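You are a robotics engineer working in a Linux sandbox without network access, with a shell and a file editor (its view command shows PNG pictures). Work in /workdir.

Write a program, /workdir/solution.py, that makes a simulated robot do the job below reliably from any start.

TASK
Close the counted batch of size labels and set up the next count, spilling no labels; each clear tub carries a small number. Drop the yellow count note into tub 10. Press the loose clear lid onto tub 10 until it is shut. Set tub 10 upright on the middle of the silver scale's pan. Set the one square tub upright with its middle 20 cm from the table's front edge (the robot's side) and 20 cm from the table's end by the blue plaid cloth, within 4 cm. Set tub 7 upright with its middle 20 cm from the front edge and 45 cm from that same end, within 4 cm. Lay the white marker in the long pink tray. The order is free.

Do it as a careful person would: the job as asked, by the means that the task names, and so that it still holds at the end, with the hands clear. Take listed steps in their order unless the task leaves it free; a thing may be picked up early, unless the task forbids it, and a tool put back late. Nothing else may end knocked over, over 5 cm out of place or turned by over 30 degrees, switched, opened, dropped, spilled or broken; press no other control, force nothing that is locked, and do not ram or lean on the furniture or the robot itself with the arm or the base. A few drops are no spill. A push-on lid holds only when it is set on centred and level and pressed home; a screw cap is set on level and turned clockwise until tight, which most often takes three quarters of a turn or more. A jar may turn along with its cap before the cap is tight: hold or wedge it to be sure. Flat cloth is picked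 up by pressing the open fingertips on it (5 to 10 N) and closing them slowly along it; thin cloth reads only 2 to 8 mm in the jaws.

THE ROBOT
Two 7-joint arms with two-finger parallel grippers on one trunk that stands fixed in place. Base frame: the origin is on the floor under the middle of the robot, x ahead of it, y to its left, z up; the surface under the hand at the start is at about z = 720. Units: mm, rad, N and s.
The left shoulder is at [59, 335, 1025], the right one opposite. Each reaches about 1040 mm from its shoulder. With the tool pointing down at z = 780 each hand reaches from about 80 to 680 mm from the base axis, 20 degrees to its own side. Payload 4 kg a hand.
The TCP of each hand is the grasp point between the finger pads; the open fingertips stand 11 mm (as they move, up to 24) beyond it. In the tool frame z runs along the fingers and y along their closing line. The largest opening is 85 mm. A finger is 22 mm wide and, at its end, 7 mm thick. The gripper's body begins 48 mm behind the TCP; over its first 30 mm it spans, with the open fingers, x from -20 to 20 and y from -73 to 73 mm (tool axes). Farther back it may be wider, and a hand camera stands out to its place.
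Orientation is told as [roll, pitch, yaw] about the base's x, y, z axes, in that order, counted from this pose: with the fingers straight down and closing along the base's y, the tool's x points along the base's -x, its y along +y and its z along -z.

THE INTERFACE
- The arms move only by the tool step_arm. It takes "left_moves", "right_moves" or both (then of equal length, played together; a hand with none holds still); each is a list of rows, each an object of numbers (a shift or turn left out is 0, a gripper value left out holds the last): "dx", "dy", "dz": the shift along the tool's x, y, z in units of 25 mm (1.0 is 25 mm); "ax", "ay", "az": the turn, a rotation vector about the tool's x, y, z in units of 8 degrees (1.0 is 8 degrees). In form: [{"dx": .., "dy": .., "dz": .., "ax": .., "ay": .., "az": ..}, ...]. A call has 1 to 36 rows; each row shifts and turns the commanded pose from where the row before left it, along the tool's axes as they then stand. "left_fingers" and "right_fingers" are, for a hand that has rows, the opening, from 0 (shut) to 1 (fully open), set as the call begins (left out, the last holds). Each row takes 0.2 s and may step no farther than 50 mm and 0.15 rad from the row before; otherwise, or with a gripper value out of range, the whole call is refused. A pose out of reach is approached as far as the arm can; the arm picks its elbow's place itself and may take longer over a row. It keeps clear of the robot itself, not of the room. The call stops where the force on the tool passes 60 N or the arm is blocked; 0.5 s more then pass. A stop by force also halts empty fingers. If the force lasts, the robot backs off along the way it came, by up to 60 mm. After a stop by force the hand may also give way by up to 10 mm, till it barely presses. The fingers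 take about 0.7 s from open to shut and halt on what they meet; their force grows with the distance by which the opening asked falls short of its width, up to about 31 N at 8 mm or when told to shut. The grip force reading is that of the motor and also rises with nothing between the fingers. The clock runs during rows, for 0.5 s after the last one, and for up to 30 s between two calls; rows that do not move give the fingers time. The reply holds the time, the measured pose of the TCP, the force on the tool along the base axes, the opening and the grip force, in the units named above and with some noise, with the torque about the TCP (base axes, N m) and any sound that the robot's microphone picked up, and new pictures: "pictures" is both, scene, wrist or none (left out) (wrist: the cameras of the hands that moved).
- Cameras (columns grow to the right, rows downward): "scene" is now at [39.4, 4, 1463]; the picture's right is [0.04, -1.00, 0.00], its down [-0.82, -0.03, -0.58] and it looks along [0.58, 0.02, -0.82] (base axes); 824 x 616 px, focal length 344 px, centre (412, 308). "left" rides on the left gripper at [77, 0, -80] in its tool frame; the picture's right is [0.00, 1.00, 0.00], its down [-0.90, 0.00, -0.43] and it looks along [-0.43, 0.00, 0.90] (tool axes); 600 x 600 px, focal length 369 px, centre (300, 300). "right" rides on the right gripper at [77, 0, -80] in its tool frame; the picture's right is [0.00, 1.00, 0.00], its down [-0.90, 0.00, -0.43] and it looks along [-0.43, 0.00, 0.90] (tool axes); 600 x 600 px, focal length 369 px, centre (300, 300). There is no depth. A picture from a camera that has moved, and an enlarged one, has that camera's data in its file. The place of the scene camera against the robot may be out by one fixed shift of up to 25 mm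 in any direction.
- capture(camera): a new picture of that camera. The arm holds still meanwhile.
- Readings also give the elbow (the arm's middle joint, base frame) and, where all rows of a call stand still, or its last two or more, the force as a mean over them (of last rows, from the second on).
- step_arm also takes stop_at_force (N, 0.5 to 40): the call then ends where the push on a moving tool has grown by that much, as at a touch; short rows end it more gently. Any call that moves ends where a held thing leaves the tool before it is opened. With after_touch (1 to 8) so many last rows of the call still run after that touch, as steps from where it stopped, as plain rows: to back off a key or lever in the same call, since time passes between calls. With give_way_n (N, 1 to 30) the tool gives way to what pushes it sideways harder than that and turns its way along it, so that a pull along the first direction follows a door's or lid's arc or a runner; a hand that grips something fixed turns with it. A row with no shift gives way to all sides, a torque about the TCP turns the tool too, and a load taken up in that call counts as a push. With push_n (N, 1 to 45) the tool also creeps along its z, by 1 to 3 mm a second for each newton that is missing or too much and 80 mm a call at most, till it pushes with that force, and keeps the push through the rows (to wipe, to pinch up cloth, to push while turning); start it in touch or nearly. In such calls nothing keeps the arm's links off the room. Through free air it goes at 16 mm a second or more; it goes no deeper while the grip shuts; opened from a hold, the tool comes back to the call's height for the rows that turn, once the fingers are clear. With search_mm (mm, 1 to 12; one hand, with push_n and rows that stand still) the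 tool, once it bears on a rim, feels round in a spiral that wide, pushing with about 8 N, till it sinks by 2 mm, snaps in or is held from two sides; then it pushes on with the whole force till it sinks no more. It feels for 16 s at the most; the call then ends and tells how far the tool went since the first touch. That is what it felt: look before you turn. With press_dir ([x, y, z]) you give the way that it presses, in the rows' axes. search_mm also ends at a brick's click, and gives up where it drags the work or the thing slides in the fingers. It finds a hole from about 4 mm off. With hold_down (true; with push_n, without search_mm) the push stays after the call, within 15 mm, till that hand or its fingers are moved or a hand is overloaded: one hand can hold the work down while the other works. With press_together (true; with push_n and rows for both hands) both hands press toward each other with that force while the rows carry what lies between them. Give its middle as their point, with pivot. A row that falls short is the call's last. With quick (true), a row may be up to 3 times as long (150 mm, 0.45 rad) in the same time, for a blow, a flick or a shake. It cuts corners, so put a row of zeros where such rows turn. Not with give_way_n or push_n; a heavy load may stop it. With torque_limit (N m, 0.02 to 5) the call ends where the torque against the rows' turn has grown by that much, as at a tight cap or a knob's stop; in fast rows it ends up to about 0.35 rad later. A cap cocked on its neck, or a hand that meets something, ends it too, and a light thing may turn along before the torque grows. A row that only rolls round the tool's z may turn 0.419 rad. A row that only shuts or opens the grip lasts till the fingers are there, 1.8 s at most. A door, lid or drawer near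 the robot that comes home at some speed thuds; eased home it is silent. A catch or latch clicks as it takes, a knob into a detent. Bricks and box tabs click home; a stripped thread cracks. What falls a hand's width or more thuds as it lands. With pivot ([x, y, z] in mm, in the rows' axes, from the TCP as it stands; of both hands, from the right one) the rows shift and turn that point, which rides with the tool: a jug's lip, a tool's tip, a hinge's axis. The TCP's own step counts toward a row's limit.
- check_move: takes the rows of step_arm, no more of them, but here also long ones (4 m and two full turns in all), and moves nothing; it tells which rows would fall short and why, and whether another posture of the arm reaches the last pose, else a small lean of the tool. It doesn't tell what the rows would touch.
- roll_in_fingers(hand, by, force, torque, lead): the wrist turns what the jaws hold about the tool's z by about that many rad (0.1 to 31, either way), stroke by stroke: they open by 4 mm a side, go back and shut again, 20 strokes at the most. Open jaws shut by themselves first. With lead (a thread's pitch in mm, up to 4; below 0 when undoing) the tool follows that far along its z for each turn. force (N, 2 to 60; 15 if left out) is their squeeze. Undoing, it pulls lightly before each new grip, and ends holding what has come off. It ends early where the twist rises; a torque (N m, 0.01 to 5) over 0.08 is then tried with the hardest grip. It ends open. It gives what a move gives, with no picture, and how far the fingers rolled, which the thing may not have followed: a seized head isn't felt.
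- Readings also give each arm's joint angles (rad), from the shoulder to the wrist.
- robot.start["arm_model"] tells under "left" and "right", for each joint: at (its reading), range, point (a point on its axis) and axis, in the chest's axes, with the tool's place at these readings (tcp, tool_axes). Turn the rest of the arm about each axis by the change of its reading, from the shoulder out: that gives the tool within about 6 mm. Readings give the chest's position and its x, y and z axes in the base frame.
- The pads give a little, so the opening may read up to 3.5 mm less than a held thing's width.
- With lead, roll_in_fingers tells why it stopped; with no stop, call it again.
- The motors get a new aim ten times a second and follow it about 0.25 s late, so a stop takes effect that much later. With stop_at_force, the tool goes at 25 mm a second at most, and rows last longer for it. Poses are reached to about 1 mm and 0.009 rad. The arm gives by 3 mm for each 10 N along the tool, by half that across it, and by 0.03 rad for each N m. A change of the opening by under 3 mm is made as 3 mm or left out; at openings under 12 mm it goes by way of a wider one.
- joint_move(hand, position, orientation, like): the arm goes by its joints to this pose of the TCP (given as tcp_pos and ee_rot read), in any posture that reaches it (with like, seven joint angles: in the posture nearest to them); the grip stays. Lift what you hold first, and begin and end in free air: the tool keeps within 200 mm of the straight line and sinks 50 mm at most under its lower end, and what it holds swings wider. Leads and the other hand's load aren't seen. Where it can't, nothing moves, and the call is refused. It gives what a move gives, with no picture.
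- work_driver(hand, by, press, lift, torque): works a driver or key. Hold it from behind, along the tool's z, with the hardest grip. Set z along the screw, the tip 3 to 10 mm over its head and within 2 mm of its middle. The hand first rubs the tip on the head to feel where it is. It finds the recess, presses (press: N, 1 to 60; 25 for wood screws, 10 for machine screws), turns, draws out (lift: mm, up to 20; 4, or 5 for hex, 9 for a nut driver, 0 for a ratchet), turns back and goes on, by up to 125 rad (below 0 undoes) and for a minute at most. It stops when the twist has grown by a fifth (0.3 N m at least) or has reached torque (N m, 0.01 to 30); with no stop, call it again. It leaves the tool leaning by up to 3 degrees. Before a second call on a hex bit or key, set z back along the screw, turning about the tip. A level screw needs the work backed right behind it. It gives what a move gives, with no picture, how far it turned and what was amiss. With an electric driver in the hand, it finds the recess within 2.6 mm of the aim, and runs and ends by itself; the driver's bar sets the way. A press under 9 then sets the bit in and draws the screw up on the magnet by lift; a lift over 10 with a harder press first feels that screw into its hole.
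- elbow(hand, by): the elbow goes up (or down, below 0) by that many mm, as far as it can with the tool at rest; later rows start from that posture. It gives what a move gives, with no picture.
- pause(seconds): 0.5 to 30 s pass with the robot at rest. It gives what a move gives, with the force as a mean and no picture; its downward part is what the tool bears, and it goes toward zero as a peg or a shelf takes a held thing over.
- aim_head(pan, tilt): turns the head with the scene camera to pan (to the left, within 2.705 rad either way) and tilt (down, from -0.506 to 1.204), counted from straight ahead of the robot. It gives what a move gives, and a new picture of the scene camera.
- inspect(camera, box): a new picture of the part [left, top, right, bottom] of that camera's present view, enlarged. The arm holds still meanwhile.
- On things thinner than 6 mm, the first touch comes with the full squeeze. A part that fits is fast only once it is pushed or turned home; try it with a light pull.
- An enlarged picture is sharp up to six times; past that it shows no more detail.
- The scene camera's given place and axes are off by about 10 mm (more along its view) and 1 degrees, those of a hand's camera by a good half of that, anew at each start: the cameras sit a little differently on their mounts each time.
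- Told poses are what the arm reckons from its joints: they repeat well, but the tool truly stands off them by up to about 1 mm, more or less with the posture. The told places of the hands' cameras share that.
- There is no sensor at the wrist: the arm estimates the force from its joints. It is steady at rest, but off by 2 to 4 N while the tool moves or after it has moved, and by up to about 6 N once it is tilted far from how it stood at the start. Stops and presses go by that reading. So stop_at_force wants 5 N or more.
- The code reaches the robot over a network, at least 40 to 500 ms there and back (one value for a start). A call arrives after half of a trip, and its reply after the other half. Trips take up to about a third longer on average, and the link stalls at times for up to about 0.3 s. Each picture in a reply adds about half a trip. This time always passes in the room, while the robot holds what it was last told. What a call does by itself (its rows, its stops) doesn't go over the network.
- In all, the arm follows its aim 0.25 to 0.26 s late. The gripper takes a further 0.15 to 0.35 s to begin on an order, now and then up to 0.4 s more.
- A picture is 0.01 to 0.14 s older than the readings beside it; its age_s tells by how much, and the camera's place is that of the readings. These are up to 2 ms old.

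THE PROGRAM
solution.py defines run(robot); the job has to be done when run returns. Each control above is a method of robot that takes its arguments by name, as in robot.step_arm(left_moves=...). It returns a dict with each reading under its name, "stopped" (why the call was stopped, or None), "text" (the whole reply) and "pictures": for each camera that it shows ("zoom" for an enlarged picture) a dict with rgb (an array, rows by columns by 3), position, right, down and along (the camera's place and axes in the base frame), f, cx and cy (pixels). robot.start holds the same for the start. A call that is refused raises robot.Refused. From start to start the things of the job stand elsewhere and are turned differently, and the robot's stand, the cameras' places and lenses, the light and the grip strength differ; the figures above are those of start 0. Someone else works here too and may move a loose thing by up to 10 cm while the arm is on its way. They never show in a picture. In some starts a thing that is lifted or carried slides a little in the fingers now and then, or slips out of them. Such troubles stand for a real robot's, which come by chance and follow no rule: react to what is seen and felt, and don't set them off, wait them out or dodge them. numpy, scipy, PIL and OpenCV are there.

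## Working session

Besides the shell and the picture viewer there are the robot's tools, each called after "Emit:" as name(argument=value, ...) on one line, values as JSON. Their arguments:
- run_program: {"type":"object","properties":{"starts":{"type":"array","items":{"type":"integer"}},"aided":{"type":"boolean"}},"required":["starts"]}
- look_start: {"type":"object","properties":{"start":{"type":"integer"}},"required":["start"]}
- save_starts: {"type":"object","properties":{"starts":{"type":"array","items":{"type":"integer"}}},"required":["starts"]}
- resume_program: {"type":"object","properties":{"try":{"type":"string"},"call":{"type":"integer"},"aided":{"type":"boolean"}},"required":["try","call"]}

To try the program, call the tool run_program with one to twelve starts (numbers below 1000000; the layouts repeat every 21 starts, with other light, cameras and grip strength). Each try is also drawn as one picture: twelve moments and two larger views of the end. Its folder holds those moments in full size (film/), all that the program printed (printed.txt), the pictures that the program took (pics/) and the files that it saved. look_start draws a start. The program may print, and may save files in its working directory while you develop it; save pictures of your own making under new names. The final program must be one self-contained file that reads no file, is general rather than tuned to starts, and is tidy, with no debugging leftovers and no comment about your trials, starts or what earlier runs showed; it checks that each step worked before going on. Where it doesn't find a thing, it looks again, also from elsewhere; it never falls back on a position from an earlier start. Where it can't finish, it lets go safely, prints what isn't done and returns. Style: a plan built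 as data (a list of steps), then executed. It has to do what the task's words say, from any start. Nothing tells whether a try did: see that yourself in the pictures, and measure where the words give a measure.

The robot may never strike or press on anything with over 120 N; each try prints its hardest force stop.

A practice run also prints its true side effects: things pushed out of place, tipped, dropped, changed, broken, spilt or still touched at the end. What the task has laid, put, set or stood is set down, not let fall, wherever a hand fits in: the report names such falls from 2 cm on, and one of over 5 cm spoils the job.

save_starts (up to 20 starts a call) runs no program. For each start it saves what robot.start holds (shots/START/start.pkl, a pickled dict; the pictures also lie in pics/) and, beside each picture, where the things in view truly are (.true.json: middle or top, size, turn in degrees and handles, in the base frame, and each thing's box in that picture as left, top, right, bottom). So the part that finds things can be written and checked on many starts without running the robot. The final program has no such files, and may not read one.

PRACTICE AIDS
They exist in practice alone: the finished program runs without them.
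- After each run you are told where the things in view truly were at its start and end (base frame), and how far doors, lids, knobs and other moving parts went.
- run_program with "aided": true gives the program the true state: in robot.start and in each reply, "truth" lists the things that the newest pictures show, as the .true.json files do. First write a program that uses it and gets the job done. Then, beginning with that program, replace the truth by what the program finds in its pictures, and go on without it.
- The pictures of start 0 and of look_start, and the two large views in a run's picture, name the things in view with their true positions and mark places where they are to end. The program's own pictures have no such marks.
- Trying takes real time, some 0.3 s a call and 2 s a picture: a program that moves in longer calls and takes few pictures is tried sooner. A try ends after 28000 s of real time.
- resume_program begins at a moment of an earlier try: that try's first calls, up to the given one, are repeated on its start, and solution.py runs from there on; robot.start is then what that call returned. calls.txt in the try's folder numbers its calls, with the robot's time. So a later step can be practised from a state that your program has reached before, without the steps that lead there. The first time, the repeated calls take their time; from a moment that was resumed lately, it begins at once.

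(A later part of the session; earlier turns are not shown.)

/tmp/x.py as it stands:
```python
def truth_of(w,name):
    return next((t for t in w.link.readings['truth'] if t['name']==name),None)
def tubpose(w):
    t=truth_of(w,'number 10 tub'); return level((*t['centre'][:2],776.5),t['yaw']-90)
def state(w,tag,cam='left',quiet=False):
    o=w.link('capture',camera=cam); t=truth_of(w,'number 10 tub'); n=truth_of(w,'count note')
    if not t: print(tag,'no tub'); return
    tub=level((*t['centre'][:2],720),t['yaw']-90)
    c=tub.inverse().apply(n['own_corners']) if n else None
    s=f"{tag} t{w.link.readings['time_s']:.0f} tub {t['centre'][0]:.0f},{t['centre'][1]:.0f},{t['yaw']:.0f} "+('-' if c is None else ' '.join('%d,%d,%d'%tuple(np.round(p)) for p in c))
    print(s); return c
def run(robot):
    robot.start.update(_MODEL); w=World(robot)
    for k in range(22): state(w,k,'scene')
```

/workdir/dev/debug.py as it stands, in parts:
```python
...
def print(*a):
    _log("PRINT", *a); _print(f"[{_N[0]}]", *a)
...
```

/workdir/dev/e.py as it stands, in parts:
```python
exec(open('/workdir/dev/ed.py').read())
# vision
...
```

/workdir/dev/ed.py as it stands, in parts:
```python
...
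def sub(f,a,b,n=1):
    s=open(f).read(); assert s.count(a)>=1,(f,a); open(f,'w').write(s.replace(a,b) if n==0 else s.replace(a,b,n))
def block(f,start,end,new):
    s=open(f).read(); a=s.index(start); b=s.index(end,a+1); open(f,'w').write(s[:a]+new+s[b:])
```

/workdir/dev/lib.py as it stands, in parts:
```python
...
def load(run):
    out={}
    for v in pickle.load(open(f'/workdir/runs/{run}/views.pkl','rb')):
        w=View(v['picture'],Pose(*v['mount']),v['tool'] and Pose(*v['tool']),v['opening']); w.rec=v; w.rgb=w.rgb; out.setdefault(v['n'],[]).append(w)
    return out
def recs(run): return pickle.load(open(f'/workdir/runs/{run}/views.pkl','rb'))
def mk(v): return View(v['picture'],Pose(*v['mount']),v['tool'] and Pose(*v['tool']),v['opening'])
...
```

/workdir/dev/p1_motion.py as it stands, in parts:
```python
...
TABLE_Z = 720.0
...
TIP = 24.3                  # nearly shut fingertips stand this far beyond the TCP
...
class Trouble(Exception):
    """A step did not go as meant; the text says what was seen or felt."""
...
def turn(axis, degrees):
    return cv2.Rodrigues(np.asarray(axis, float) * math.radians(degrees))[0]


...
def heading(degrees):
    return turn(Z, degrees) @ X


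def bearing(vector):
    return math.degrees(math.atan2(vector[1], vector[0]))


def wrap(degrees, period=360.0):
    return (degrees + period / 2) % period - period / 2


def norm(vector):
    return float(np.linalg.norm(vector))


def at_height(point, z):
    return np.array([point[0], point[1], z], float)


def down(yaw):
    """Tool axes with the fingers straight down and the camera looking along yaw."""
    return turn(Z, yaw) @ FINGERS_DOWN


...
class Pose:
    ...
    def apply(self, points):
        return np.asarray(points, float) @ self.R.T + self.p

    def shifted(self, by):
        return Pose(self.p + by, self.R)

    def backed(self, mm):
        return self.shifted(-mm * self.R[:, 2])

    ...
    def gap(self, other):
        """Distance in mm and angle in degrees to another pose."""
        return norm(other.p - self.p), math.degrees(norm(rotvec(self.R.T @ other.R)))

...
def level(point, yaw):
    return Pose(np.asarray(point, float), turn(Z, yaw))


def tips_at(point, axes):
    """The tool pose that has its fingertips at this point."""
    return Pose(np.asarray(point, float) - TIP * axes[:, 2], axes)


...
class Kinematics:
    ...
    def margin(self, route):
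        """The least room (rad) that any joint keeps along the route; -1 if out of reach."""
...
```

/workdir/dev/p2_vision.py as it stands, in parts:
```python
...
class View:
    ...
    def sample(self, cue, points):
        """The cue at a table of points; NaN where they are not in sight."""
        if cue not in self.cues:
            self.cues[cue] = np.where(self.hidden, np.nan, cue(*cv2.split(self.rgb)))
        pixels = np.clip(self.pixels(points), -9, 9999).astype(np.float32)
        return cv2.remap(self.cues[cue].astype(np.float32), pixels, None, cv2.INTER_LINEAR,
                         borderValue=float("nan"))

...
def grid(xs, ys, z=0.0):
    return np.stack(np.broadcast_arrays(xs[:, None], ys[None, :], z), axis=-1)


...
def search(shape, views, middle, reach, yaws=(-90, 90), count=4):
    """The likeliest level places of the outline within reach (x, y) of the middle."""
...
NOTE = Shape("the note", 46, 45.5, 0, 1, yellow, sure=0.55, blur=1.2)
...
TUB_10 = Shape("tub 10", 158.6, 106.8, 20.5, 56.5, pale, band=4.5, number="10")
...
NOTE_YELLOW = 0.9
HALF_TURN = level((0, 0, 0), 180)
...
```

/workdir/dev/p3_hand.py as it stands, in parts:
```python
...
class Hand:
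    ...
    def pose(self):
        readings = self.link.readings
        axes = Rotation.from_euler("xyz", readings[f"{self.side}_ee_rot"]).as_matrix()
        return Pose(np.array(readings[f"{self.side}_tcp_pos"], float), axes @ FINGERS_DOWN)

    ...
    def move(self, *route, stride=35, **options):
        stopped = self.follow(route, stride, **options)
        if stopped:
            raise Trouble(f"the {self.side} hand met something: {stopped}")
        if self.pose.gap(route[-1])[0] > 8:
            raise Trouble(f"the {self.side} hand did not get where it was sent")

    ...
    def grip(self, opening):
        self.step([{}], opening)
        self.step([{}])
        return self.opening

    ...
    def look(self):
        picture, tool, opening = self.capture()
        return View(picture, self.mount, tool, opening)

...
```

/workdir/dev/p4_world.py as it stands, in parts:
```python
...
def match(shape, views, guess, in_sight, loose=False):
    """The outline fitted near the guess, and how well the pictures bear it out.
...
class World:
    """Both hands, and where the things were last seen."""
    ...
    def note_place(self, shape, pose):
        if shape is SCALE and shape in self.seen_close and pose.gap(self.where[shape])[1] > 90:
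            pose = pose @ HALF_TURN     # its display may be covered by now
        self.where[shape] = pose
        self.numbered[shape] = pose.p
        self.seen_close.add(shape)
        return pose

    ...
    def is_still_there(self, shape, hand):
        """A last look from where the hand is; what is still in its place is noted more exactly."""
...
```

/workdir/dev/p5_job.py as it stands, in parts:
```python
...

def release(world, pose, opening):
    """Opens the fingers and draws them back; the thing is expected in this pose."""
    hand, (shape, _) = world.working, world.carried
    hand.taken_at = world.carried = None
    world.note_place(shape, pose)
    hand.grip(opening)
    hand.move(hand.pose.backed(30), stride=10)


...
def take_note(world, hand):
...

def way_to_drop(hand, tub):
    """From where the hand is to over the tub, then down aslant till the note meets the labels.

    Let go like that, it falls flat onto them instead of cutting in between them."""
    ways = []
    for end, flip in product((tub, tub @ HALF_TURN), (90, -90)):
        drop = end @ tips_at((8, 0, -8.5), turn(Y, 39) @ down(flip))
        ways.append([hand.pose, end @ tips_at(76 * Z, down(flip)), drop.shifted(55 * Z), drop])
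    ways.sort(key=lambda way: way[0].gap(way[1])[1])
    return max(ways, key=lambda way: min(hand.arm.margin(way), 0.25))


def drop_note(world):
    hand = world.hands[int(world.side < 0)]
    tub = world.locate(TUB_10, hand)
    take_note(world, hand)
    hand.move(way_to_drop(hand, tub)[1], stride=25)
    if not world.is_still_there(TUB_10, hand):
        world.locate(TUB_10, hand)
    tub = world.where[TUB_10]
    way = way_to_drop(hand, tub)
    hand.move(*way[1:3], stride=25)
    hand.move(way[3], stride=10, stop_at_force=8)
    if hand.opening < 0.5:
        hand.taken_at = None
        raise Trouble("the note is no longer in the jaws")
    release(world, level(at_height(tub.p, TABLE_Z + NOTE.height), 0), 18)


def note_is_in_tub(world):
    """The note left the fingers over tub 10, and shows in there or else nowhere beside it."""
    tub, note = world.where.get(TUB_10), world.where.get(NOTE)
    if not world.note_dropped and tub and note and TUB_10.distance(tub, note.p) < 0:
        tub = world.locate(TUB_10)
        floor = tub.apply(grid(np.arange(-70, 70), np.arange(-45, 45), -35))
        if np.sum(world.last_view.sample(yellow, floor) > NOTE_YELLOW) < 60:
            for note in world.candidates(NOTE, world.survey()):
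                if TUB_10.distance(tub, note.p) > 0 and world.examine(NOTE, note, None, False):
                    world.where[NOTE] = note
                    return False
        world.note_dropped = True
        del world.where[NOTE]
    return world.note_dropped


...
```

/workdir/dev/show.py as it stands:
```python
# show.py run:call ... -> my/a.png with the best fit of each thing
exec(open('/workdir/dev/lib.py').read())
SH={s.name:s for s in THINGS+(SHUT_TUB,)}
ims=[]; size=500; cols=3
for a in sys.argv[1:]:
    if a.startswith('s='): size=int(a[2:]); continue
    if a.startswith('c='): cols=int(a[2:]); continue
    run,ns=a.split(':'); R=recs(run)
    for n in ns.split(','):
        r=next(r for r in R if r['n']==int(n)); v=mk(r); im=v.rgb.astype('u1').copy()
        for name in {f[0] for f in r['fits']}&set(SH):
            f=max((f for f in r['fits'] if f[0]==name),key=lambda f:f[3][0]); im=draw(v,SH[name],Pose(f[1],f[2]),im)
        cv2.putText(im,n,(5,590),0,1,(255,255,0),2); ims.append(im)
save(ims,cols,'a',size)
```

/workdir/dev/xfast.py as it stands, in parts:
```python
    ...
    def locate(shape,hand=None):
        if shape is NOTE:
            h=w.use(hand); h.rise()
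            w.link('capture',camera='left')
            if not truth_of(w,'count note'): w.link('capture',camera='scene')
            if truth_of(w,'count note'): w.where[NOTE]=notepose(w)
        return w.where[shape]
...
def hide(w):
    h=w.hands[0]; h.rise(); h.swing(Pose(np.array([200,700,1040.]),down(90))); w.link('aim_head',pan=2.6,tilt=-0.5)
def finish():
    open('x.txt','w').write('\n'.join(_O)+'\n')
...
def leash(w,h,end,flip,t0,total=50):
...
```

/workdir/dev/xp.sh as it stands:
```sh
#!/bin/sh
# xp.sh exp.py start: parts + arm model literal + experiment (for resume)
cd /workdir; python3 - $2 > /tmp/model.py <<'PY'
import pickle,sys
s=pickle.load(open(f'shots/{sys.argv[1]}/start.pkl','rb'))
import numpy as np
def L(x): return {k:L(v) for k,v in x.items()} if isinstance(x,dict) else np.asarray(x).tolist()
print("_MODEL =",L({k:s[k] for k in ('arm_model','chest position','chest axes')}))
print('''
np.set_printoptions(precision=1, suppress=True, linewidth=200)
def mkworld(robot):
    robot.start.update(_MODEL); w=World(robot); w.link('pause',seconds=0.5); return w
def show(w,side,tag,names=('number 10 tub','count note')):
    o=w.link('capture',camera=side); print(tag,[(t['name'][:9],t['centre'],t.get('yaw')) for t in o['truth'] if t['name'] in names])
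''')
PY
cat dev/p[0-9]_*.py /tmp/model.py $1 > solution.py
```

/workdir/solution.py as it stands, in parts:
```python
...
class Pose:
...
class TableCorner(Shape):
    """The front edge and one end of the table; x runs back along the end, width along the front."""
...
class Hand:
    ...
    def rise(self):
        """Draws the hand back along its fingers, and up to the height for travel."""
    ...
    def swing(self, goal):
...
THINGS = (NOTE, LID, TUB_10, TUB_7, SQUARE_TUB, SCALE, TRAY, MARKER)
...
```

Emit:
run_program(starts=[3,6,0,5], aided=true)

```text
start 3: the program ran to its end; ended at 101 s after 52 calls; force stops 0; side effects: none; picture: runs/042_start3/film.png
truly, at the start (base frame, mm): count note middle [490.0, 310.0, 721.0], its own corners [[461.0, 323.0, 722.0], [476.0, 282.0, 722.0], [519.0, 297.0, 720.0], [504.0, 338.0, 720.0]], 100% lying open; number 10 tub middle [378.0, 97.0, 749.0], turned -96.0 degrees; kitchen scale pan top [438.0, -250.0, 738.0], turned -90.0 degrees; marker pen middle [684.0, 58.0, 727.0], turned -37.0 degrees; pen tray top [575.0, -185.0, 724.0], turned -90.0 degrees; number 7 tub middle [778.0, -34.0, 742.0], turned -101.0 degrees; square number 8 tub middle [700.0, 256.0, 756.0], turned -90.0 degrees; tub lid middle [450.0, -70.0, 723.0], turned -90.0 degrees; kitchen scale middle [420.0, -250.0, 729.0], turned -90.0 degrees; long pink tray middle [575.0, -185.0, 725.0], turned -90.0 degrees; kitchen scale tare button middle [334.0, -305.0, 739.0], slid to -0.0 (shut 0.0, open 2.0); xxxl size label middle [648.0, 293.0, 727.0], its own corners [[653.0, 306.0, 725.0], [639.0, 304.0, 725.0], [642.0, 280.0, 727.0], [656.0, 282.0, 728.0]], 100% lying open; xxxl size label middle [655.0, 286.0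, 730.0], its own corners [[659.0, 272.0, 731.0], [668.0, 282.0, 733.0], [652.0, 299.0, 728.0], [642.0, 289.0, 728.0]], 100% lying open; xxxl size label middle [650.0, 264.0, 729.0], its own corners [[659.0, 274.0, 730.0], [645.0, 277.0, 729.0], [641.0, 253.0, 728.0], [654.0, 251.0, 730.0]], 100% lying open; xxxl size label middle [664.0, 306.0, 728.0], its own corners [[653.0, 315.0, 727.0], [651.0, 301.0, 728.0], [674.0, 297.0, 729.0], [677.0, 310.0, 728.0]], 100% lying open; xxxl size label middle [657.0, 258.0, 731.0], its own corners [[649.0, 247.0, 732.0], [643.0, 259.0, 732.0], [665.0, 269.0, 730.0], [671.0, 256.0, 730.0]], 100% lying open
truly, at the end (base frame, mm): count note middle [351.0, 93.0, 735.0], its own corners [[371.0, 70.0, 745.0], [332.0, 69.0, 725.0], [332.0, 115.0, 724.0], [371.0, 116.0, 744.0]], 100% lying open; number 10 tub middle [378.0, 97.0, 749.0], turned -96.0 degrees; filled mailing bag middle [670.0, -363.0, 765.0]
truly, parts that move: kitchen scale tare button slides from 0 (shut) to 2 (open) mm: -0 at the start, -0 to -0 on the way, -0 at the end

start 6: the program ran to its end; ended at 104 s after 50 calls; force stops 0; side effects: none; picture: runs/042_start6/film.png
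truly, at the start (base frame, mm): count note middle [540.0, 260.0, 721.0], its own corners [[511.0, 273.0, 722.0], [526.0, 232.0, 722.0], [569.0, 247.0, 720.0], [554.0, 288.0, 720.0]], 100% lying open; number 10 tub middle [474.0, 54.0, 749.0], turned -67.0 degrees; kitchen scale pan top [488.0, -300.0, 738.0], turned -90.0 degrees; marker pen middle [734.0, 8.0, 727.0], turned -37.0 degrees; pen tray top [626.0, -235.0, 724.0], turned -90.0 degrees; number 7 tub middle [828.0, -84.0, 742.0], turned -101.0 degrees; square number 8 tub middle [749.0, 207.0, 756.0], turned -90.0 degrees; xxxl size label middle [692.0, 182.0, 728.0], its own corners [[698.0, 194.0, 730.0], [686.0, 194.0, 725.0], [685.0, 170.0, 726.0], [698.0, 170.0, 733.0]], 100% lying open; xxxl size label middle [700.0, 214.0, 729.0], its own corners [[709.0, 224.0, 730.0], [695.0, 227.0, 729.0], [691.0, 203.0, 728.0], [704.0, 201.0, 730.0]], 100% lying open; xxxl size label middle [698.0, 174.0, 729.0], its own corners [[694.0, 187.0, 727.0], [707.0, 185.0, 731.0], [703.0, 161.0, 731.0], [690.0, 163.0, 728.0]], 100% lying open; xxxl size label middle [699.0, 176.0, 728.0], its own corners [[709.0, 167.0, 730.0], [712.0, 181.0, 730.0], [690.0, 186.0, 725.0], [687.0, 172.0, 725.0]], 100% lying open; xxl size label middle [701.0, 198.0, 727.0], its own corners [[703.0, 184.0, 726.0], [690.0, 190.0, 725.0], [699.0, 212.0, 728.0], [712.0, 206.0, 728.0]], 100% lying open; xxxl size label middle [707.0, 208.0, 731.0], its own corners [[699.0, 197.0, 732.0], [693.0, 210.0, 732.0], [715.0, 219.0, 730.0], [721.0, 206.0, 730.0]], 100% lying open; xxxl size label middle [697.0, 243.0, 727.0], its own corners [[703.0, 256.0, 725.0], [689.0, 254.0, 725.0], [692.0, 230.0, 727.0], [706.0, 232.0, 728.0]], 100% lying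 open; xxxl size label middle [705.0, 236.0, 730.0], its own corners [[709.0, 222.0, 731.0], [718.0, 232.0, 733.0], [702.0, 249.0, 728.0], [692.0, 239.0, 728.0]], 100% lying open; xxxl size label middle [711.0, 207.0, 732.0], its own corners [[698.0, 205.0, 733.0], [707.0, 194.0, 734.0], [725.0, 210.0, 730.0], [715.0, 221.0, 731.0]], 100% lying open
truly, at the end (base frame, mm): count note middle [492.0, 62.0, 742.0], its own corners [[463.0, 76.0, 744.0], [504.0, 91.0, 737.0], [520.0, 48.0, 739.0], [479.0, 33.0, 745.0]], 100% lying open; number 10 tub middle [481.0, 60.0, 749.0], turned -65.0 degrees; kitchen scale tare button middle [384.0, -355.0, 739.0], slid to -0.0 (shut 0.0, open 2.0); kitchen scale middle [470.0, -300.0, 729.0], turned -90.0 degrees; filled mailing bag middle [720.0, -413.0, 765.0]
truly, parts that move: kitchen scale tare button slides from 0 (shut) to 2 (open) mm: -0 at the start, -0 to -0 on the way, -0 at the end

start 0: the program ran to its end; ended at 102 s after 50 calls; force stops 0; side effects: none; picture: runs/042_start0/film.png
truly, at the start (base frame, mm): count note middle [490.0, 260.0, 721.0], its own corners [[461.0, 273.0, 722.0], [476.0, 232.0, 722.0], [519.0, 247.0, 720.0], [504.0, 288.0, 720.0]], 100% lying open; number 10 tub middle [490.0, 40.0, 749.0], turned -90.0 degrees; kitchen scale pan top [438.0, -300.0, 738.0], turned -90.0 degrees; marker pen middle [684.0, 8.0, 727.0], turned -37.0 degrees; pen tray top [575.0, -299.0, 724.0], turned 92.0 degrees; number 7 tub middle [778.0, -84.0, 742.0], turned -101.0 degrees; square number 8 tub middle [700.0, 206.0, 756.0], turned -90.0 degrees; xxxl size label middle [642.0, 182.0, 728.0], its own corners [[648.0, 194.0, 730.0], [636.0, 193.0, 725.0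], [635.0, 170.0, 726.0], [648.0, 170.0, 733.0]], 100% lying open; xxxl size label middle [648.0, 174.0, 729.0], its own corners [[644.0, 187.0, 727.0], [657.0, 185.0, 731.0], [653.0, 161.0, 731.0], [640.0, 163.0, 728.0]], 100% lying open; xxxl size label middle [649.0, 176.0, 728.0], its own corners [[659.0, 167.0, 730.0], [662.0, 181.0, 730.0], [640.0, 185.0, 725.0], [637.0, 172.0, 725.0]], 100% lying open; xxxl size label middle [650.0, 214.0, 729.0], its own corners [[659.0, 224.0, 730.0], [645.0, 227.0, 729.0], [641.0, 203.0, 728.0], [654.0, 201.0, 730.0]], 100% lying open; xxl size label middle [651.0, 198.0, 727.0], its own corners [[653.0, 184.0, 726.0], [640.0, 190.0, 725.0], [649.0, 212.0, 728.0], [662.0, 206.0, 728.0]], 100% lying open; xxxl size label middle [657.0, 208.0, 731.0], its own corners [[649.0, 197.0, 732.0], [643.0, 209.0, 732.0], [665.0, 219.0, 730.0], [671.0, 206.0, 730.0]], 100% lying open; xxxl size label middle [661.0, 207.0, 732.0], its own corners [[648.0, 205.0, 733.0], [657.0, 194.0, 734.0], [675.0, 210.0, 730.0], [665.0, 221.0, 731.0]], 100% lying open; xxxl size label middle [656.0, 165.0, 727.0], its own corners [[665.0, 175.0, 728.0], [652.0, 178.0, 726.0], [647.0, 155.0, 726.0], [660.0, 152.0, 727.0]], 100% lying open; xxxl size label middle [659.0, 199.0, 729.0], its own corners [[661.0, 185.0, 729.0], [649.0, 190.0, 729.0], [657.0, 213.0, 729.0], [670.0, 207.0, 729.0]], 100% lying open
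truly, at the end (base frame, mm): count note middle [518.0, 39.0, 735.0], its own corners [[492.0, 58.0, 734.0], [535.0, 65.0, 726.0], [543.0, 20.0, 734.0], [500.0, 14.0, 742.0]], 100% lying open; number 10 tub middle [499.0, 39.0, 749.0], turned -90.0 degrees; square number 8 tub middle [700.0, 206.0, 756.0], turned -90.0 degrees; kitchen scale tare button middle [334.0, -355.0, 739.0], slid to -0.0 (shut 0.0, open 2.0); count slip middle [580.0, -481.0, 724.0], its own corners [[592.0, -489.0, 725.0], [586.0, -468.0, 725.0], [569.0, -473.0, 725.0], [575.0, -494.0, 725.0]], 100% lying open; kitchen scale middle [420.0, -300.0, 729.0], turned -90.0 degrees; filled mailing bag middle [670.0, -413.0, 765.0]; long pink tray middle [575.0, -299.0, 725.0], turned 92.0 degrees
truly, parts that move: kitchen scale tare button slides from 0 (shut) to 2 (open) mm: -0 at the start, -0 to -0 on the way, -0 at the end

start 5: the program ran to its end; ended at 96 s after 54 calls; force stops 0; side effects: none; picture: runs/042_start5/film.png
truly, at the start (base frame, mm): count note middle [540.0, 210.0, 721.0], its own corners [[511.0, 223.0, 722.0], [526.0, 182.0, 722.0], [569.0, 197.0, 720.0], [554.0, 238.0, 720.0]], 100% lying open; number 10 tub middle [495.0, -28.0, 749.0], turned -91.0 degrees; kitchen scale pan top [488.0, -350.0, 738.0], turned -90.0 degrees; marker pen middle [734.0, -42.0, 727.0], turned -37.0 degrees; pen tray top [625.0, -285.0, 724.0], turned -90.0 degrees; number 7 tub middle [828.0, -134.0, 742.0], turned -101.0 degrees; square number 8 tub middle [750.0, 156.0, 756.0], turned -90.0 degrees; kitchen scale middle [470.0, -350.0, 729.0], turned -90.0 degrees; tub lid middle [500.0, -170.0, 723.0], turned -90.0 degrees; kitchen scale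 tare button middle [384.0, -405.0, 739.0], slid to -0.0 (shut 0.0, open 2.0); long pink tray middle [625.0, -285.0, 725.0], turned -90.0 degrees; count slip middle [626.0, -103.0, 724.0], its own corners [[615.0, -95.0, 725.0], [620.0, -116.0, 725.0], [638.0, -112.0, 725.0], [633.0, -90.0, 725.0]], 100% lying open; xxxl size label middle [692.0, 132.0, 728.0], its own corners [[698.0, 144.0, 730.0], [686.0, 143.0, 725.0], [685.0, 120.0, 726.0], [698.0, 120.0, 733.0]], 100% lying open; xxxl size label middle [698.0, 124.0, 729.0], its own corners [[694.0, 137.0, 727.0], [707.0, 135.0, 731.0], [703.0, 111.0, 731.0], [690.0, 113.0, 728.0]], 100% lying open; xxxl size label middle [700.0, 164.0, 729.0], its own corners [[709.0, 174.0, 730.0], [695.0, 177.0, 729.0], [691.0, 153.0, 728.0], [704.0, 151.0, 730.0]], 100% lying open; xxxl size label middle [707.0, 158.0, 731.0], its own corners [[699.0, 147.0, 732.0], [693.0, 159.0, 732.0], [715.0, 169.0, 730.0], [721.0, 156.0, 730.0]], 100% lying open
truly, at the end (base frame, mm): count note middle [519.0, -25.0, 742.0], its own corners [[491.0, -9.0, 741.0], [533.0, 3.0, 739.0], [546.0, -41.0, 740.0], [504.0, -53.0, 741.0]], 100% lying open; number 10 tub middle [504.0, -24.0, 749.0], turned -89.0 degrees; square number 8 tub middle [750.0, 156.0, 756.0], turned -90.0 degrees; kitchen scale tare button middle [384.0, -405.0, 739.0], slid to -0.0 (shut 0.0, open 2.0); kitchen scale middle [470.0, -350.0, 729.0], turned -90.0 degrees; filled mailing bag middle [720.0, -463.0, 765.0]
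truly, parts that move: kitchen scale tare button slides from 0 (shut) to 2 (open) mm: -0 at the start, -0 to -0 on the way, -0 at the end
```

```bash
cd /workdir && tail -n 20 runs/042_*/x.txt
```

```text
==> runs/042_start0/x.txt <==
held -22,1,-4 -20,2,40 26,1,38 24,1,-6
  low [0. 0.] 3,-23,52 -25,-20,18 -24,26,21 4,23,54
  open [-9.  1.] 9,-14,16 -32,-26,6 -46,17,13 -5,29,24
  t6 [-9.  1.] 8,-18,15 -34,-27,6 -45,17,14 -3,26,23
EVENTS 6:9

==> runs/042_start3/x.txt <==
held -22,0,-5 -20,2,39 25,0,37 24,0,-7
  low [0. 0.] 2,-23,51 -26,-21,18 -26,25,20 4,24,53
  open [0. 0.] 3,-26,32 -36,-32,13 -41,14,7 -1,20,26
  t6 [0. 0.] -2,-26,26 -40,-32,5 -47,13,4 -8,19,25
  t28 [0. 0.] -4,-28,25 -43,-33,5 -48,13,4 -9,18,24
EVENTS 

==> runs/042_start5/x.txt <==
held -22,1,-5 -20,1,39 26,-1,37 24,0,-7
  low [0. 0.] 4,-23,52 -25,-20,19 -24,26,21 7,23,52
  open [-7.9 -3.1] 9,-21,29 -32,-29,16 -42,16,21 -1,23,34
  t6 [-8.9 -4.2] 13,-15,21 -29,-26,19 -42,18,20 1,29,21
  t24 [-8.9 -4.2] 13,-15,21 -29,-26,19 -42,18,20 1,29,21
EVENTS 6:10

==> runs/042_start6/x.txt <==
held -22,1,-4 -21,1,40 25,0,38 24,0,-6
  low [0. 0.] 2,-23,53 -27,-20,20 -25,26,22 3,24,56
  open [-8.8 -2.8] 10,-22,24 -34,-17,19 -29,28,19 14,23,24
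  t7 [-8.8 -2.8] 10,-22,24 -34,-18,17 -30,27,19 13,24,26
EVENTS 7:9
```

```bash
cd /workdir && grep -h "mount l" runs/037_start2022/log.txt runs/037_start2019/log.txt; cat > dev/xb.py <<'EOF'
def run(robot):
    robot.start.update(_MODEL); w=World(robot); h=w.hands[0]; t0=w.link.readings['time_s']
    e=h.pose.apply([0,0,TIP]); a=bearing(-h.pose.R[:,2]); end=level(at_height(e-8*heading(a),776.5),a)
    flip=wrap(h.pose.facing-a); flip=90 if flip>0 else -90
    leash(w,h,end,flip,t0,50); hide(w); finish()
EOF
cat dev/xfast.py dev/xb.py > /tmp/x.py; dev/xp.sh /tmp/x.py 6
```

```text
[35] mount left [-0.6  1.3 -1.3] [-0.5 -0.2  0.4]
[35] mount left [4.3 4.5 5.5] [-0.1 -0.3  0.4]
```

Emit:
resume_program(try="037_start2022", call=76, aided=true)

```text
start 2022: the program ran to its end; ended at 228 s after 36 calls; force stops 0; side effects: none; picture: runs/043_start2022/film.png
truly, at the start (base frame, mm): count note middle [540.0, 260.0, 721.0], its own corners [[511.0, 273.0, 722.0], [526.0, 232.0, 722.0], [569.0, 247.0, 720.0], [554.0, 288.0, 720.0]], 100% lying open; number 10 tub middle [474.0, 54.0, 749.0], turned -67.0 degrees; kitchen scale pan top [488.0, -300.0, 738.0], turned -90.0 degrees; marker pen middle [734.0, 8.0, 727.0], turned -37.0 degrees; pen tray top [625.0, -235.0, 724.0], turned -90.0 degrees; number 7 tub middle [828.0, -84.0, 742.0], turned -101.0 degrees; square number 8 tub middle [750.0, 206.0, 756.0], turned -90.0 degrees; kitchen scale middle [470.0, -300.0, 729.0], turned -90.0 degrees; tub lid middle [500.0, -120.0, 723.0], turned -90.0 degrees; kitchen scale tare button middle [384.0, -355.0, 739.0], slid to -0.0 (shut 0.0, open 2.0); long pink tray middle [625.0, -235.0, 725.0], turned -90.0 degrees; count slip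 middle [626.0, -53.0, 724.0], its own corners [[615.0, -45.0, 725.0], [620.0, -66.0, 725.0], [638.0, -62.0, 725.0], [633.0, -40.0, 725.0]], 100% lying open; filled mailing bag middle [720.0, -413.0, 765.0]; xxxl size label middle [697.0, 243.0, 727.0], its own corners [[703.0, 256.0, 725.0], [689.0, 254.0, 725.0], [692.0, 230.0, 727.0], [706.0, 232.0, 728.0]], 100% lying open; xxxl size label middle [700.0, 214.0, 729.0], its own corners [[709.0, 224.0, 730.0], [695.0, 227.0, 729.0], [691.0, 203.0, 728.0], [704.0, 201.0, 730.0]], 100% lying open; xxxl size label middle [705.0, 236.0, 730.0], its own corners [[709.0, 222.0, 731.0], [718.0, 232.0, 733.0], [702.0, 249.0, 728.0], [692.0, 239.0, 728.0]], 100% lying open
truly, at the end (base frame, mm): count note middle [466.0, 49.0, 739.0], its own corners [[467.0, 81.0, 743.0], [435.0, 53.0, 732.0], [464.0, 18.0, 737.0], [496.0, 46.0, 749.0]], 100% lying open; number 10 tub middle [470.0, 54.0, 749.0], turned -67.0 degrees; kitchen scale tare button middle [384.0, -355.0, 739.0], slid to -0.0 (shut 0.0, open 2.0); kitchen scale middle [470.0, -300.0, 729.0], turned -90.0 degrees; filled mailing bag middle [720.0, -413.0, 765.0]
truly, parts that move: kitchen scale tare button slides from 0 (shut) to 2 (open) mm: -0 at the start, -0 to -0 on the way, -0 at the end
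```

```bash
cd /workdir && cat runs/043_*/x.txt; cat dev/xfast.py dev/xb.py > /tmp/x.py; dev/xp.sh /tmp/x.py 3
```

```text
  t4 [-3.8  2.5] 8,26,23 -33,13,12 -20,-31,17 21,-18,29
  t20 [-3.8  2.5] 8,26,23 -33,13,12 -20,-31,17 21,-18,29
EVENTS 4:5
```

Emit:
resume_program(try="037_start2019", call=76, aided=true)

```text
start 2019: the program ran to its end; ended at 250 s after 36 calls; force stops 0; side effects: none; picture: runs/044_start2019/film.png
truly, at the start (base frame, mm): count note middle [490.0, 310.0, 721.0], its own corners [[461.0, 323.0, 722.0], [476.0, 282.0, 722.0], [519.0, 297.0, 720.0], [504.0, 338.0, 720.0]], 100% lying open; number 10 tub middle [378.0, 97.0, 749.0], turned -96.0 degrees; kitchen scale pan top [438.0, -250.0, 738.0], turned -90.0 degrees; marker pen middle [684.0, 58.0, 727.0], turned -37.0 degrees; pen tray top [575.0, -185.0, 724.0], turned -90.0 degrees; number 7 tub middle [778.0, -34.0, 742.0], turned -101.0 degrees; square number 8 tub middle [700.0, 256.0, 756.0], turned -90.0 degrees; long pink tray middle [575.0, -185.0, 725.0], turned -90.0 degrees; tub lid middle [450.0, -70.0, 723.0], turned -90.0 degrees; kitchen scale middle [420.0, -250.0, 729.0], turned -90.0 degrees; count slip middle [576.0, -3.0, 724.0], its own corners [[565.0, 5.0, 725.0], [570.0, -16.0, 725.0], [588.0, -12.0, 725.0], [583.0, 10.0, 725.0]], 100% lying open; tape tag middle [633.0, 10.0, 721.0], turned -72.0 degrees; filled mailing bag middle [670.0, -363.0, 765.0]; kitchen scale tare button middle [334.0, -305.0, 739.0], slid to -0.0 (shut 0.0, open 2.0); xxxl size label middle [648.0, 293.0, 727.0], its own corners [[653.0, 306.0, 725.0], [639.0, 304.0, 725.0], [642.0, 280.0, 727.0], [656.0, 282.0, 728.0]], 100% lying open;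 xxxl size label middle [655.0, 286.0, 730.0], its own corners [[659.0, 272.0, 731.0], [668.0, 282.0, 733.0], [652.0, 299.0, 728.0], [642.0, 289.0, 728.0]], 100% lying open
truly, at the end (base frame, mm): count note middle [339.0, 114.0, 736.0], its own corners [[339.0, 83.0, 742.0], [308.0, 112.0, 731.0], [339.0, 146.0, 732.0], [370.0, 116.0, 743.0]], 100% lying open; number 10 tub middle [354.0, 104.0, 749.0], turned -151.0 degrees; filled mailing bag middle [670.0, -363.0, 765.0]
truly, parts that move: kitchen scale tare button slides from 0 (shut) to 2 (open) mm: -0 at the start, -0 to -0 on the way, -0 at the end
```

```bash
cd /workdir && cat runs/044_*/x.txt
```

```text
  t4 [-4.   0.5] 15,-26,25 -27,-31,13 -34,15,12 9,20,24
  t9 [-52.2   0.1] -11,-39,18 -52,-26,11 -39,18,15 2,4,22
  t30 [-20.5   5. ] -8,-40,17 -51,-28,12 -38,16,16 3,4,21
EVENTS 4:4 9:48 push (54) push (21)
```

```bash
cd /workdir && cat dev/ed.py; python3 - <<'EOF'
exec(open('/workdir/dev/ed.py').read())
sub(p5,'''def release(world, pose, opening):
    """Opens the fingers and draws them back; the thing is expected in this pose."""
    hand, (shape, _) = world.working, world.carried
    hand.taken_at = world.carried = None
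    world.note_place(shape, pose)
    hand.grip(opening)
    hand.move(hand.pose.backed(30), stride=10)
''','''def release(world, pose, opening, onward=None):
    """Opens the fingers and draws them back or onward; the thing is expected in this pose."""
    hand, (shape, _) = world.working, world.carried
    hand.taken_at = world.carried = None
    world.note_place(shape, pose)
    hand.grip(opening)
    hand.move(onward or hand.pose.backed(30), stride=10)
''')
block(p5,'def way_to_drop(hand, tub):','def note_is_in_tub(world):','''def way_to_drop(hand, tub):
    """From where the hand is to over the tub, down aslant till the note nears the labels, and upright.

    Let go like that, the note falls flat onto the labels instead of cutting in between them."""
    ways = []
    for end, flip in product((tub, tub @ HALF_TURN), (90, -90)):
        drop = end @ tips_at((8, 0, -8.5), turn(Y, 39) @ down(flip))
        over, inside = (end @ tips_at(z * Z, down(flip)) for z in (76, -15))
        ways.append([hand.pose, over, drop.shifted(55 * Z), drop, inside])
    ways.sort(key=lambda way: way[0].gap(way[1])[1])
    return max(ways, key=lambda way: min(hand.arm.margin(way), 0.25))


def yellow_in(tub, view):
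    """Which square millimetres of the tub's filling show the note."""
    filling = tub.apply(grid(np.arange(-70, 70), np.arange(-45, 45), -35))
    return view.sample(yellow, filling) > NOTE_YELLOW


def guard_tub(world, hand):
    """Keeps the fingers inside tub 10 till it and the note have been at rest for a while.

    As the labels give way under the note, the light tub may slide. The fingers stop it, and
    nudge it back to see whether it stays."""
    station, view, at_rest = hand.pose, hand.look(), 0
    for _ in range(40):
        world.link("pause", seconds=4)
        was, earlier, view = world.where[TUB_10], view, hand.look()
        guesses = [was, *search(TUB_10, [view], at_height(station.p, was.p[2]), 70, count=2)]
        tub, share = max((match(TUB_10, [view], guess, in_sight=0.35) for guess in guesses),
                         key=lambda found: found[1])
        tub = world.note_place(TUB_10, tub if share > 0.4 else was)
        stirred = np.sum(yellow_in(tub, view) ^ yellow_in(tub, earlier)) > 60
        at_rest = 0 if stirred or norm(tub.p - was.p) > 2 else at_rest + 1
        outward = at_height(station.p - tub.p, 0)
        if np.any(abs(outward @ tub.R[:, :2]) > (44, 20)):
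            hand.move(station.shifted(30 * outward / norm(outward)), station, stride=10)
            at_rest = 0
        if at_rest == 4:
            break
    hand.move(station.backed(40), stride=10)


def drop_note(world):
    hand = world.hands[int(world.side < 0)]
    tub = world.locate(TUB_10, hand)
    take_note(world, hand)
    hand.move(way_to_drop(hand, tub)[1], stride=25)
    if not world.is_still_there(TUB_10, hand):
        world.locate(TUB_10, hand)
    tub = world.where[TUB_10]
    _, *approach, drop, inside = way_to_drop(hand, tub)
    hand.move(*approach, stride=25)
    hand.move(drop, stride=10, stop_at_force=8)
    if hand.opening < 0.5:
        hand.taken_at = None
        raise Trouble("the note is no longer in the jaws")
    release(world, level(at_height(tub.p, TABLE_Z + NOTE.height), 0), 18, inside)
    guard_tub(world, hand)


''')
sub(p5,'''        floor = tub.apply(grid(np.arange(-70, 70), np.arange(-45, 45), -35))
        if np.sum(world.last_view.sample(yellow, floor) > NOTE_YELLOW) < 60:
''','''        if yellow_in(tub, world.last_view).sum() < 60:
''')
EOF
grep -n "def note_is_in_tub" -A16 dev/p5_job.py
```

```text
p1,p2,p3,p4,p5=[f'/workdir/dev/{x}.py' for x in ('p1_motion','p2_vision','p3_hand','p4_world','p5_job')]
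def sub(f,a,b,n=1):
    s=open(f).read(); assert s.count(a)>=1,(f,a); open(f,'w').write(s.replace(a,b) if n==0 else s.replace(a,b,n))
def block(f,start,end,new):
    s=open(f).read(); a=s.index(start); b=s.index(end,a+1); open(f,'w').write(s[:a]+new+s[b:])
276:def note_is_in_tub(world):
277-    """The note left the fingers over tub 10, and shows in there or else nowhere beside it."""
278-    tub, note = world.where.get(TUB_10), world.where.get(NOTE)
279-    if not world.note_dropped and tub and note and TUB_10.distance(tub, note.p) < 0:
280-        tub = world.locate(TUB_10)
281-        if yellow_in(tub, world.last_view).sum() < 60:
282-            for note in world.candidates(NOTE, world.survey()):
283-                if TUB_10.distance(tub, note.p) > 0 and world.examine(NOTE, note, None, False):
284-                    world.where[NOTE] = note
285-                    return False
286-        world.note_dropped = True
287-        del world.where[NOTE]
288-    return world.note_dropped
289-
290-
291-# ---------------------------------------------------------------- the lid
292-
```

```bash
cd /workdir && cat > dev/xr.sh <<'EOF'
#!/bin/sh
# xr.sh exp.py run : parts + debug + world restored from that run's log (for resume); exp defines exp(w)
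cd /workdir; python3 - $2 > /tmp/model.py <<'PY'
import pickle,sys,re,numpy as np
run=sys.argv[1]; n=int(run.split('start')[1])%21
s=pickle.load(open(f'shots/{n}/start.pkl','rb'))
def L(x): return {k:L(v) for k,v in x.items()} if isinstance(x,dict) else np.asarray(x).tolist()
print("_MODEL =",L({k:s[k] for k in ('arm_model','chest position','chest axes')}))
log=open(f'runs/{run}/log.txt').read()
num=lambda t:[float(x) for x in t.split()]
print('_MOUNTS =',[(num(m[1]),num(m[2])) for m in re.finditer(r'mount \w+ \[(.*?)\] \[(.*?)\]',log)][:2])
m=re.search(r'table \[(.*?)\] (\S+)',log); print('_TABLE =',(num(m[1]),float(m[2])))
print('_WHERE =',{m[1]:(num(m[2]),float(m[3])) for m in re.finditer(r'survey (.*?) \[(.*?)\] (\S+)',log)})
print('''
def _run(robot):
    robot.start.update(_MODEL); w=World(robot)
    if 'left_tcp_pos' not in robot.start: w.link('pause',seconds=0.5)
    for h,(p,r) in zip(w.hands,_MOUNTS): h.mount=Pose(np.array(p),cv2.Rodrigues(np.radians(r))[0])
    w.table=level(*_TABLE); w.corner=TableCorner("the table", 280, -450, 0, 0, wooden)
    for s in THINGS:
        if s.name in _WHERE: w.where[s]=level(*_WHERE[s.name])
    exp(w)
def hide(w):
    h=w.working; h.rise(); h.swing(Pose(np.array([200,700*h.sign,1040.]),down(90*h.sign))); w.link('aim_head',pan=2.6,tilt=-0.5)
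''')
PY
cat dev/p[0-9]_*.py dev/debug.py /tmp/model.py $1 > solution.py
EOF
chmod +x dev/xr.sh; cat > /tmp/x.py <<'EOF'
def exp(w):
    h=w.working=w.hands[0]; tub=w.note_place(TUB_10,level((377,97.8,776.5),-5.7)); w.carried=(NOTE,None)
    a=bearing(-h.pose.R[:,2]); flip=90 if wrap(h.pose.facing-a)>0 else -90
    inside=level(tub.p,a)@tips_at(-15*Z,down(flip))
    h.move(inside,stride=10)
    guard_tub(w,h); w.locate(TUB_10); hide(w)
EOF
dev/xr.sh /tmp/x.py 037_start2019
```

```text
(no output)
```

Emit:
resume_program(try="037_start2019", call=76, aided=true)

```text
start 2019: the program ran to its end; ended at 269 s after 34 calls; force stops 0; side effects: none; picture: runs/045_start2019/film.png
truly, at the start (base frame, mm): count note middle [490.0, 310.0, 721.0], its own corners [[461.0, 323.0, 722.0], [476.0, 282.0, 722.0], [519.0, 297.0, 720.0], [504.0, 338.0, 720.0]], 100% lying open; number 10 tub middle [378.0, 97.0, 749.0], turned -96.0 degrees; kitchen scale pan top [438.0, -250.0, 738.0], turned -90.0 degrees; marker pen middle [684.0, 58.0, 727.0], turned -37.0 degrees; pen tray top [575.0, -185.0, 724.0], turned -90.0 degrees; number 7 tub middle [778.0, -34.0, 742.0], turned -101.0 degrees; square number 8 tub middle [700.0, 256.0, 756.0], turned -90.0 degrees; long pink tray middle [575.0, -185.0, 725.0], turned -90.0 degrees; tub lid middle [450.0, -70.0, 723.0], turned -90.0 degrees; kitchen scale middle [420.0, -250.0, 729.0], turned -90.0 degrees; count slip middle [576.0, -3.0, 724.0], its own corners [[565.0, 5.0, 725.0], [570.0, -16.0, 725.0], [588.0, -12.0, 725.0], [583.0, 10.0, 725.0]], 100% lying open; tape tag middle [633.0, 10.0, 721.0], turned -72.0 degrees; filled mailing bag middle [670.0, -363.0, 765.0]; kitchen scale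 tare button middle [334.0, -305.0, 739.0], slid to -0.0 (shut 0.0, open 2.0); xxxl size label middle [648.0, 293.0, 727.0], its own corners [[653.0, 306.0, 725.0], [639.0, 304.0, 725.0], [642.0, 280.0, 727.0], [656.0, 282.0, 728.0]], 100% lying open; xxxl size label middle [655.0, 286.0, 730.0], its own corners [[659.0, 272.0, 731.0], [668.0, 282.0, 733.0], [652.0, 299.0, 728.0], [642.0, 289.0, 728.0]], 100% lying open
truly, at the end (base frame, mm): count note middle [333.0, 73.0, 735.0], its own corners [[345.0, 43.0, 731.0], [304.0, 61.0, 729.0], [322.0, 102.0, 739.0], [362.0, 84.0, 741.0]], 100% lying open; number 10 tub middle [350.0, 82.0, 749.0], turned -97.0 degrees; kitchen scale middle [420.0, -250.0, 729.0], turned -90.0 degrees; filled mailing bag middle [670.0, -363.0, 765.0]
truly, parts that move: kitchen scale tare button slides from 0 (shut) to 2 (open) mm: -0 at the start, -0 to -0 on the way, -0 at the end
calls 34 cpu 2
```

```bash
cd /workdir && dev/lg.sh 045_start2019 0 70
```

```text
[1] l 16 [376.5 97.3 785.5] [0 0 -95] w 18.5 
[4] fit tub 10 [333.4 74.5 776.5] yaw -10.8 s 1.00 v 0.18 ERR [-1.6 2.5] 0.2 truez 749.0 
[5] l 8 [376.3 97.2 785.7] [0 0 -95] w 18.5 
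[7] fit tub 10 [372 54.9 776.5] yaw 83.0 s 0.71 v 0.31 ERR [22 -29.1] -0.0 truez 749.0 
[9] fit tub 10 [372 54.8 776.5] yaw 82.9 s 0.67 v 0.31 ERR [22 -29.2] -0.1 truez 749.0 
[11] fit tub 10 [372.9 55.1 776.5] yaw 84.0 s 0.74 v 0.29 ERR [22.9 -28.9] 1.0 truez 749.0 
[13] fit tub 10 [373.1 55.3 776.5] yaw 84.4 s 0.74 v 0.29 ERR [23.1 -28.7] 1.4 truez 749.0 
[15] fit tub 10 [348.6 84.3 776.5] yaw -7.2 s 0.78 v 0.29 ERR [-1.4 2.3] -0.2 truez 749.0 
[17] fit tub 10 [348.5 84.3 776.5] yaw -7.2 s 0.78 v 0.29 ERR [-1.5 2.3] -0.2 truez 749.0 
[19] fit tub 10 [348.7 84.3 776.5] yaw -7.2 s 0.74 v 0.29 ERR [-1.3 2.3] -0.2 truez 749.0 
[21] fit tub 10 [349.1 83 776.5] yaw -5.7 s 0.83 v 0.29 ERR [-0.9 1] 1.3 truez 749.0 
[23] fit tub 10 [348.6 84.3 776.5] yaw -7.2 s 0.78 v 0.29 ERR [-1.4 2.3] -0.2 truez 749.0 
[25] fit tub 10 [349.2 82.9 776.5] yaw -5.7 s 0.83 v 0.29 ERR [-0.8 0.9] 1.3 truez 749.0 
[27] fit tub 10 [348.7 84.3 776.5] yaw -7.2 s 0.78 v 0.29 ERR [-1.3 2.3] -0.2 truez 749.0 
[28] l 4 [377.1 97.2 825.7] [0 0 -95] w 18.5 
[29] l 3 [376.1 97.4 900.2] [0 0 -95] w 18.5 
[30] joint l 0 [322 37.3 908.9] [0 15 -120] w 18.5 
[31] l 1 f1.0 [321.9 37.3 909.4] [0 15 -120] w 85.3 
[32] fit tub 10 [349.3 83.3 776.5] yaw -7.1 s 0.99 v 1.00 ERR [-0.7 1.3] -0.1 truez 749.0 
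[33] joint l 0 [200.2 699.6 1039.8] [0 0 90] w 85.3 
```

```bash
cd /workdir && python3 dev/show.py 045_start2019:4,7,15 s=520 c=3
```

```text
(no output)
```

View /workdir/my/a.png

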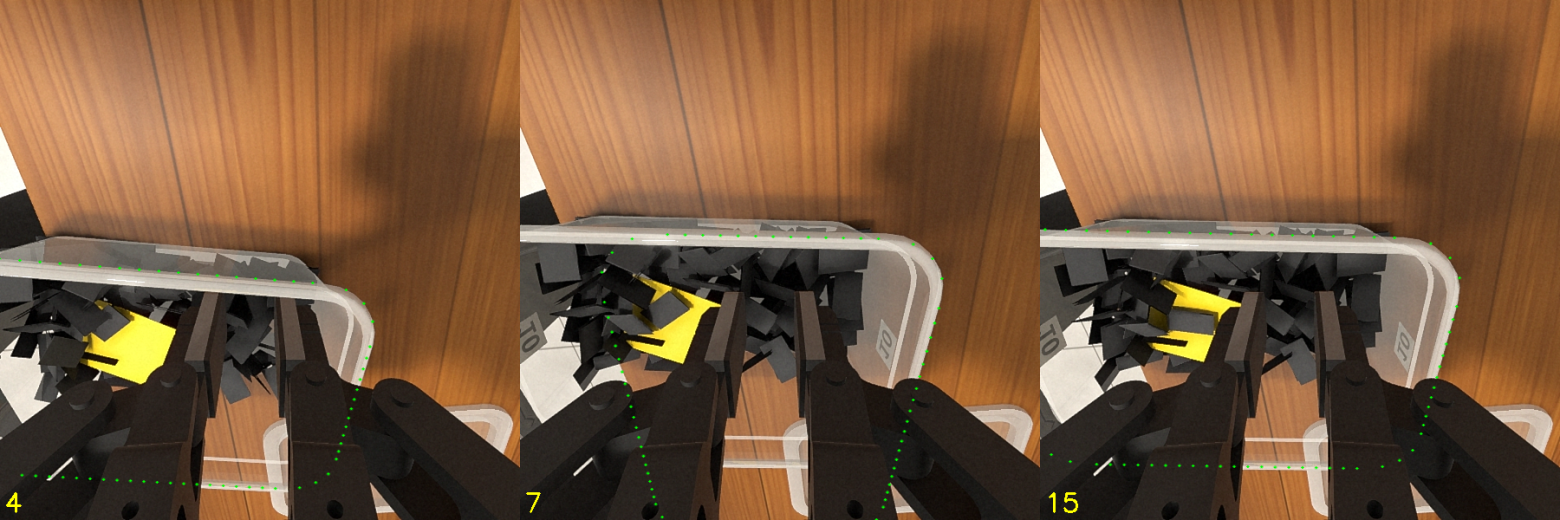

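```bash
cd /workdir && cat > dev/q18.py <<'EOF'
exec(open('/workdir/dev/lib.py').read())
R=recs(sys.argv[1]); a,b=int(sys.argv[2]),int(sys.argv[3]); prev=None
for r in R:
    if not a<=r['n']<=b: continue
    v=mk(r); n=r['truth'].get('count note'); t=r['truth'].get('number 10 tub')
    if prev is not None:
        d=abs(cv2.blur(v.rgb-prev.rgb,(3,3))).max(axis=2)
        print(r['n'],[int((d>x).sum()) for x in (15,25,40,70)],t and (t['centre'][:2],t['yaw']),n and np.array(n['own_corners']).astype(int).ravel().tolist())
    prev=v
EOF
python3 dev/q18.py 045_start2019 2 27
```

```text
4 [148898, 133938, 124115, 81573] ([335.0, 72.0], -101.0) [318, 34, 736, 279, 55, 733, 301, 95, 736, 339, 74, 739]
7 [98431, 81833, 69137, 43808] ([350.0, 84.0], -97.0) [336, 45, 735, 296, 64, 732, 316, 106, 736, 355, 86, 739]
9 [3830, 2596, 1894, 1260] ([350.0, 84.0], -97.0) [335, 45, 735, 296, 65, 733, 316, 106, 737, 355, 86, 739]
11 [3574, 2138, 1370, 657] ([350.0, 84.0], -97.0) [336, 45, 735, 296, 65, 732, 317, 106, 738, 356, 86, 740]
13 [2535, 1580, 1039, 344] ([350.0, 84.0], -97.0) [336, 45, 735, 296, 65, 733, 317, 106, 737, 356, 86, 740]
15 [31297, 23322, 15332, 5690] ([350.0, 82.0], -97.0) [337, 45, 733, 297, 63, 733, 317, 105, 738, 356, 86, 739]
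17 [7874, 5281, 3409, 1876] ([350.0, 82.0], -97.0) [340, 45, 732, 300, 62, 733, 318, 104, 739, 358, 86, 739]
19 [12056, 8820, 5993, 3205] ([350.0, 82.0], -97.0) [345, 43, 731, 304, 61, 729, 322, 102, 739, 362, 84, 741]
21 [1797, 777, 317, 55] ([350.0, 82.0], -97.0) [344, 43, 731, 304, 61, 729, 322, 102, 738, 362, 84, 741]
23 [984, 377, 104, 13] ([350.0, 82.0], -97.0) [345, 43, 731, 304, 60, 729, 322, 102, 739, 362, 84, 741]
25 [908, 315, 113, 73] ([350.0, 82.0], -97.0) [345, 43, 731, 304, 61, 729, 322, 102, 739, 362, 84, 741]
27 [36814, 16, 0, 0] ([350.0, 82.0], -97.0) [345, 43, 731, 304, 61, 729, 322, 102, 739, 362, 84, 741]
```

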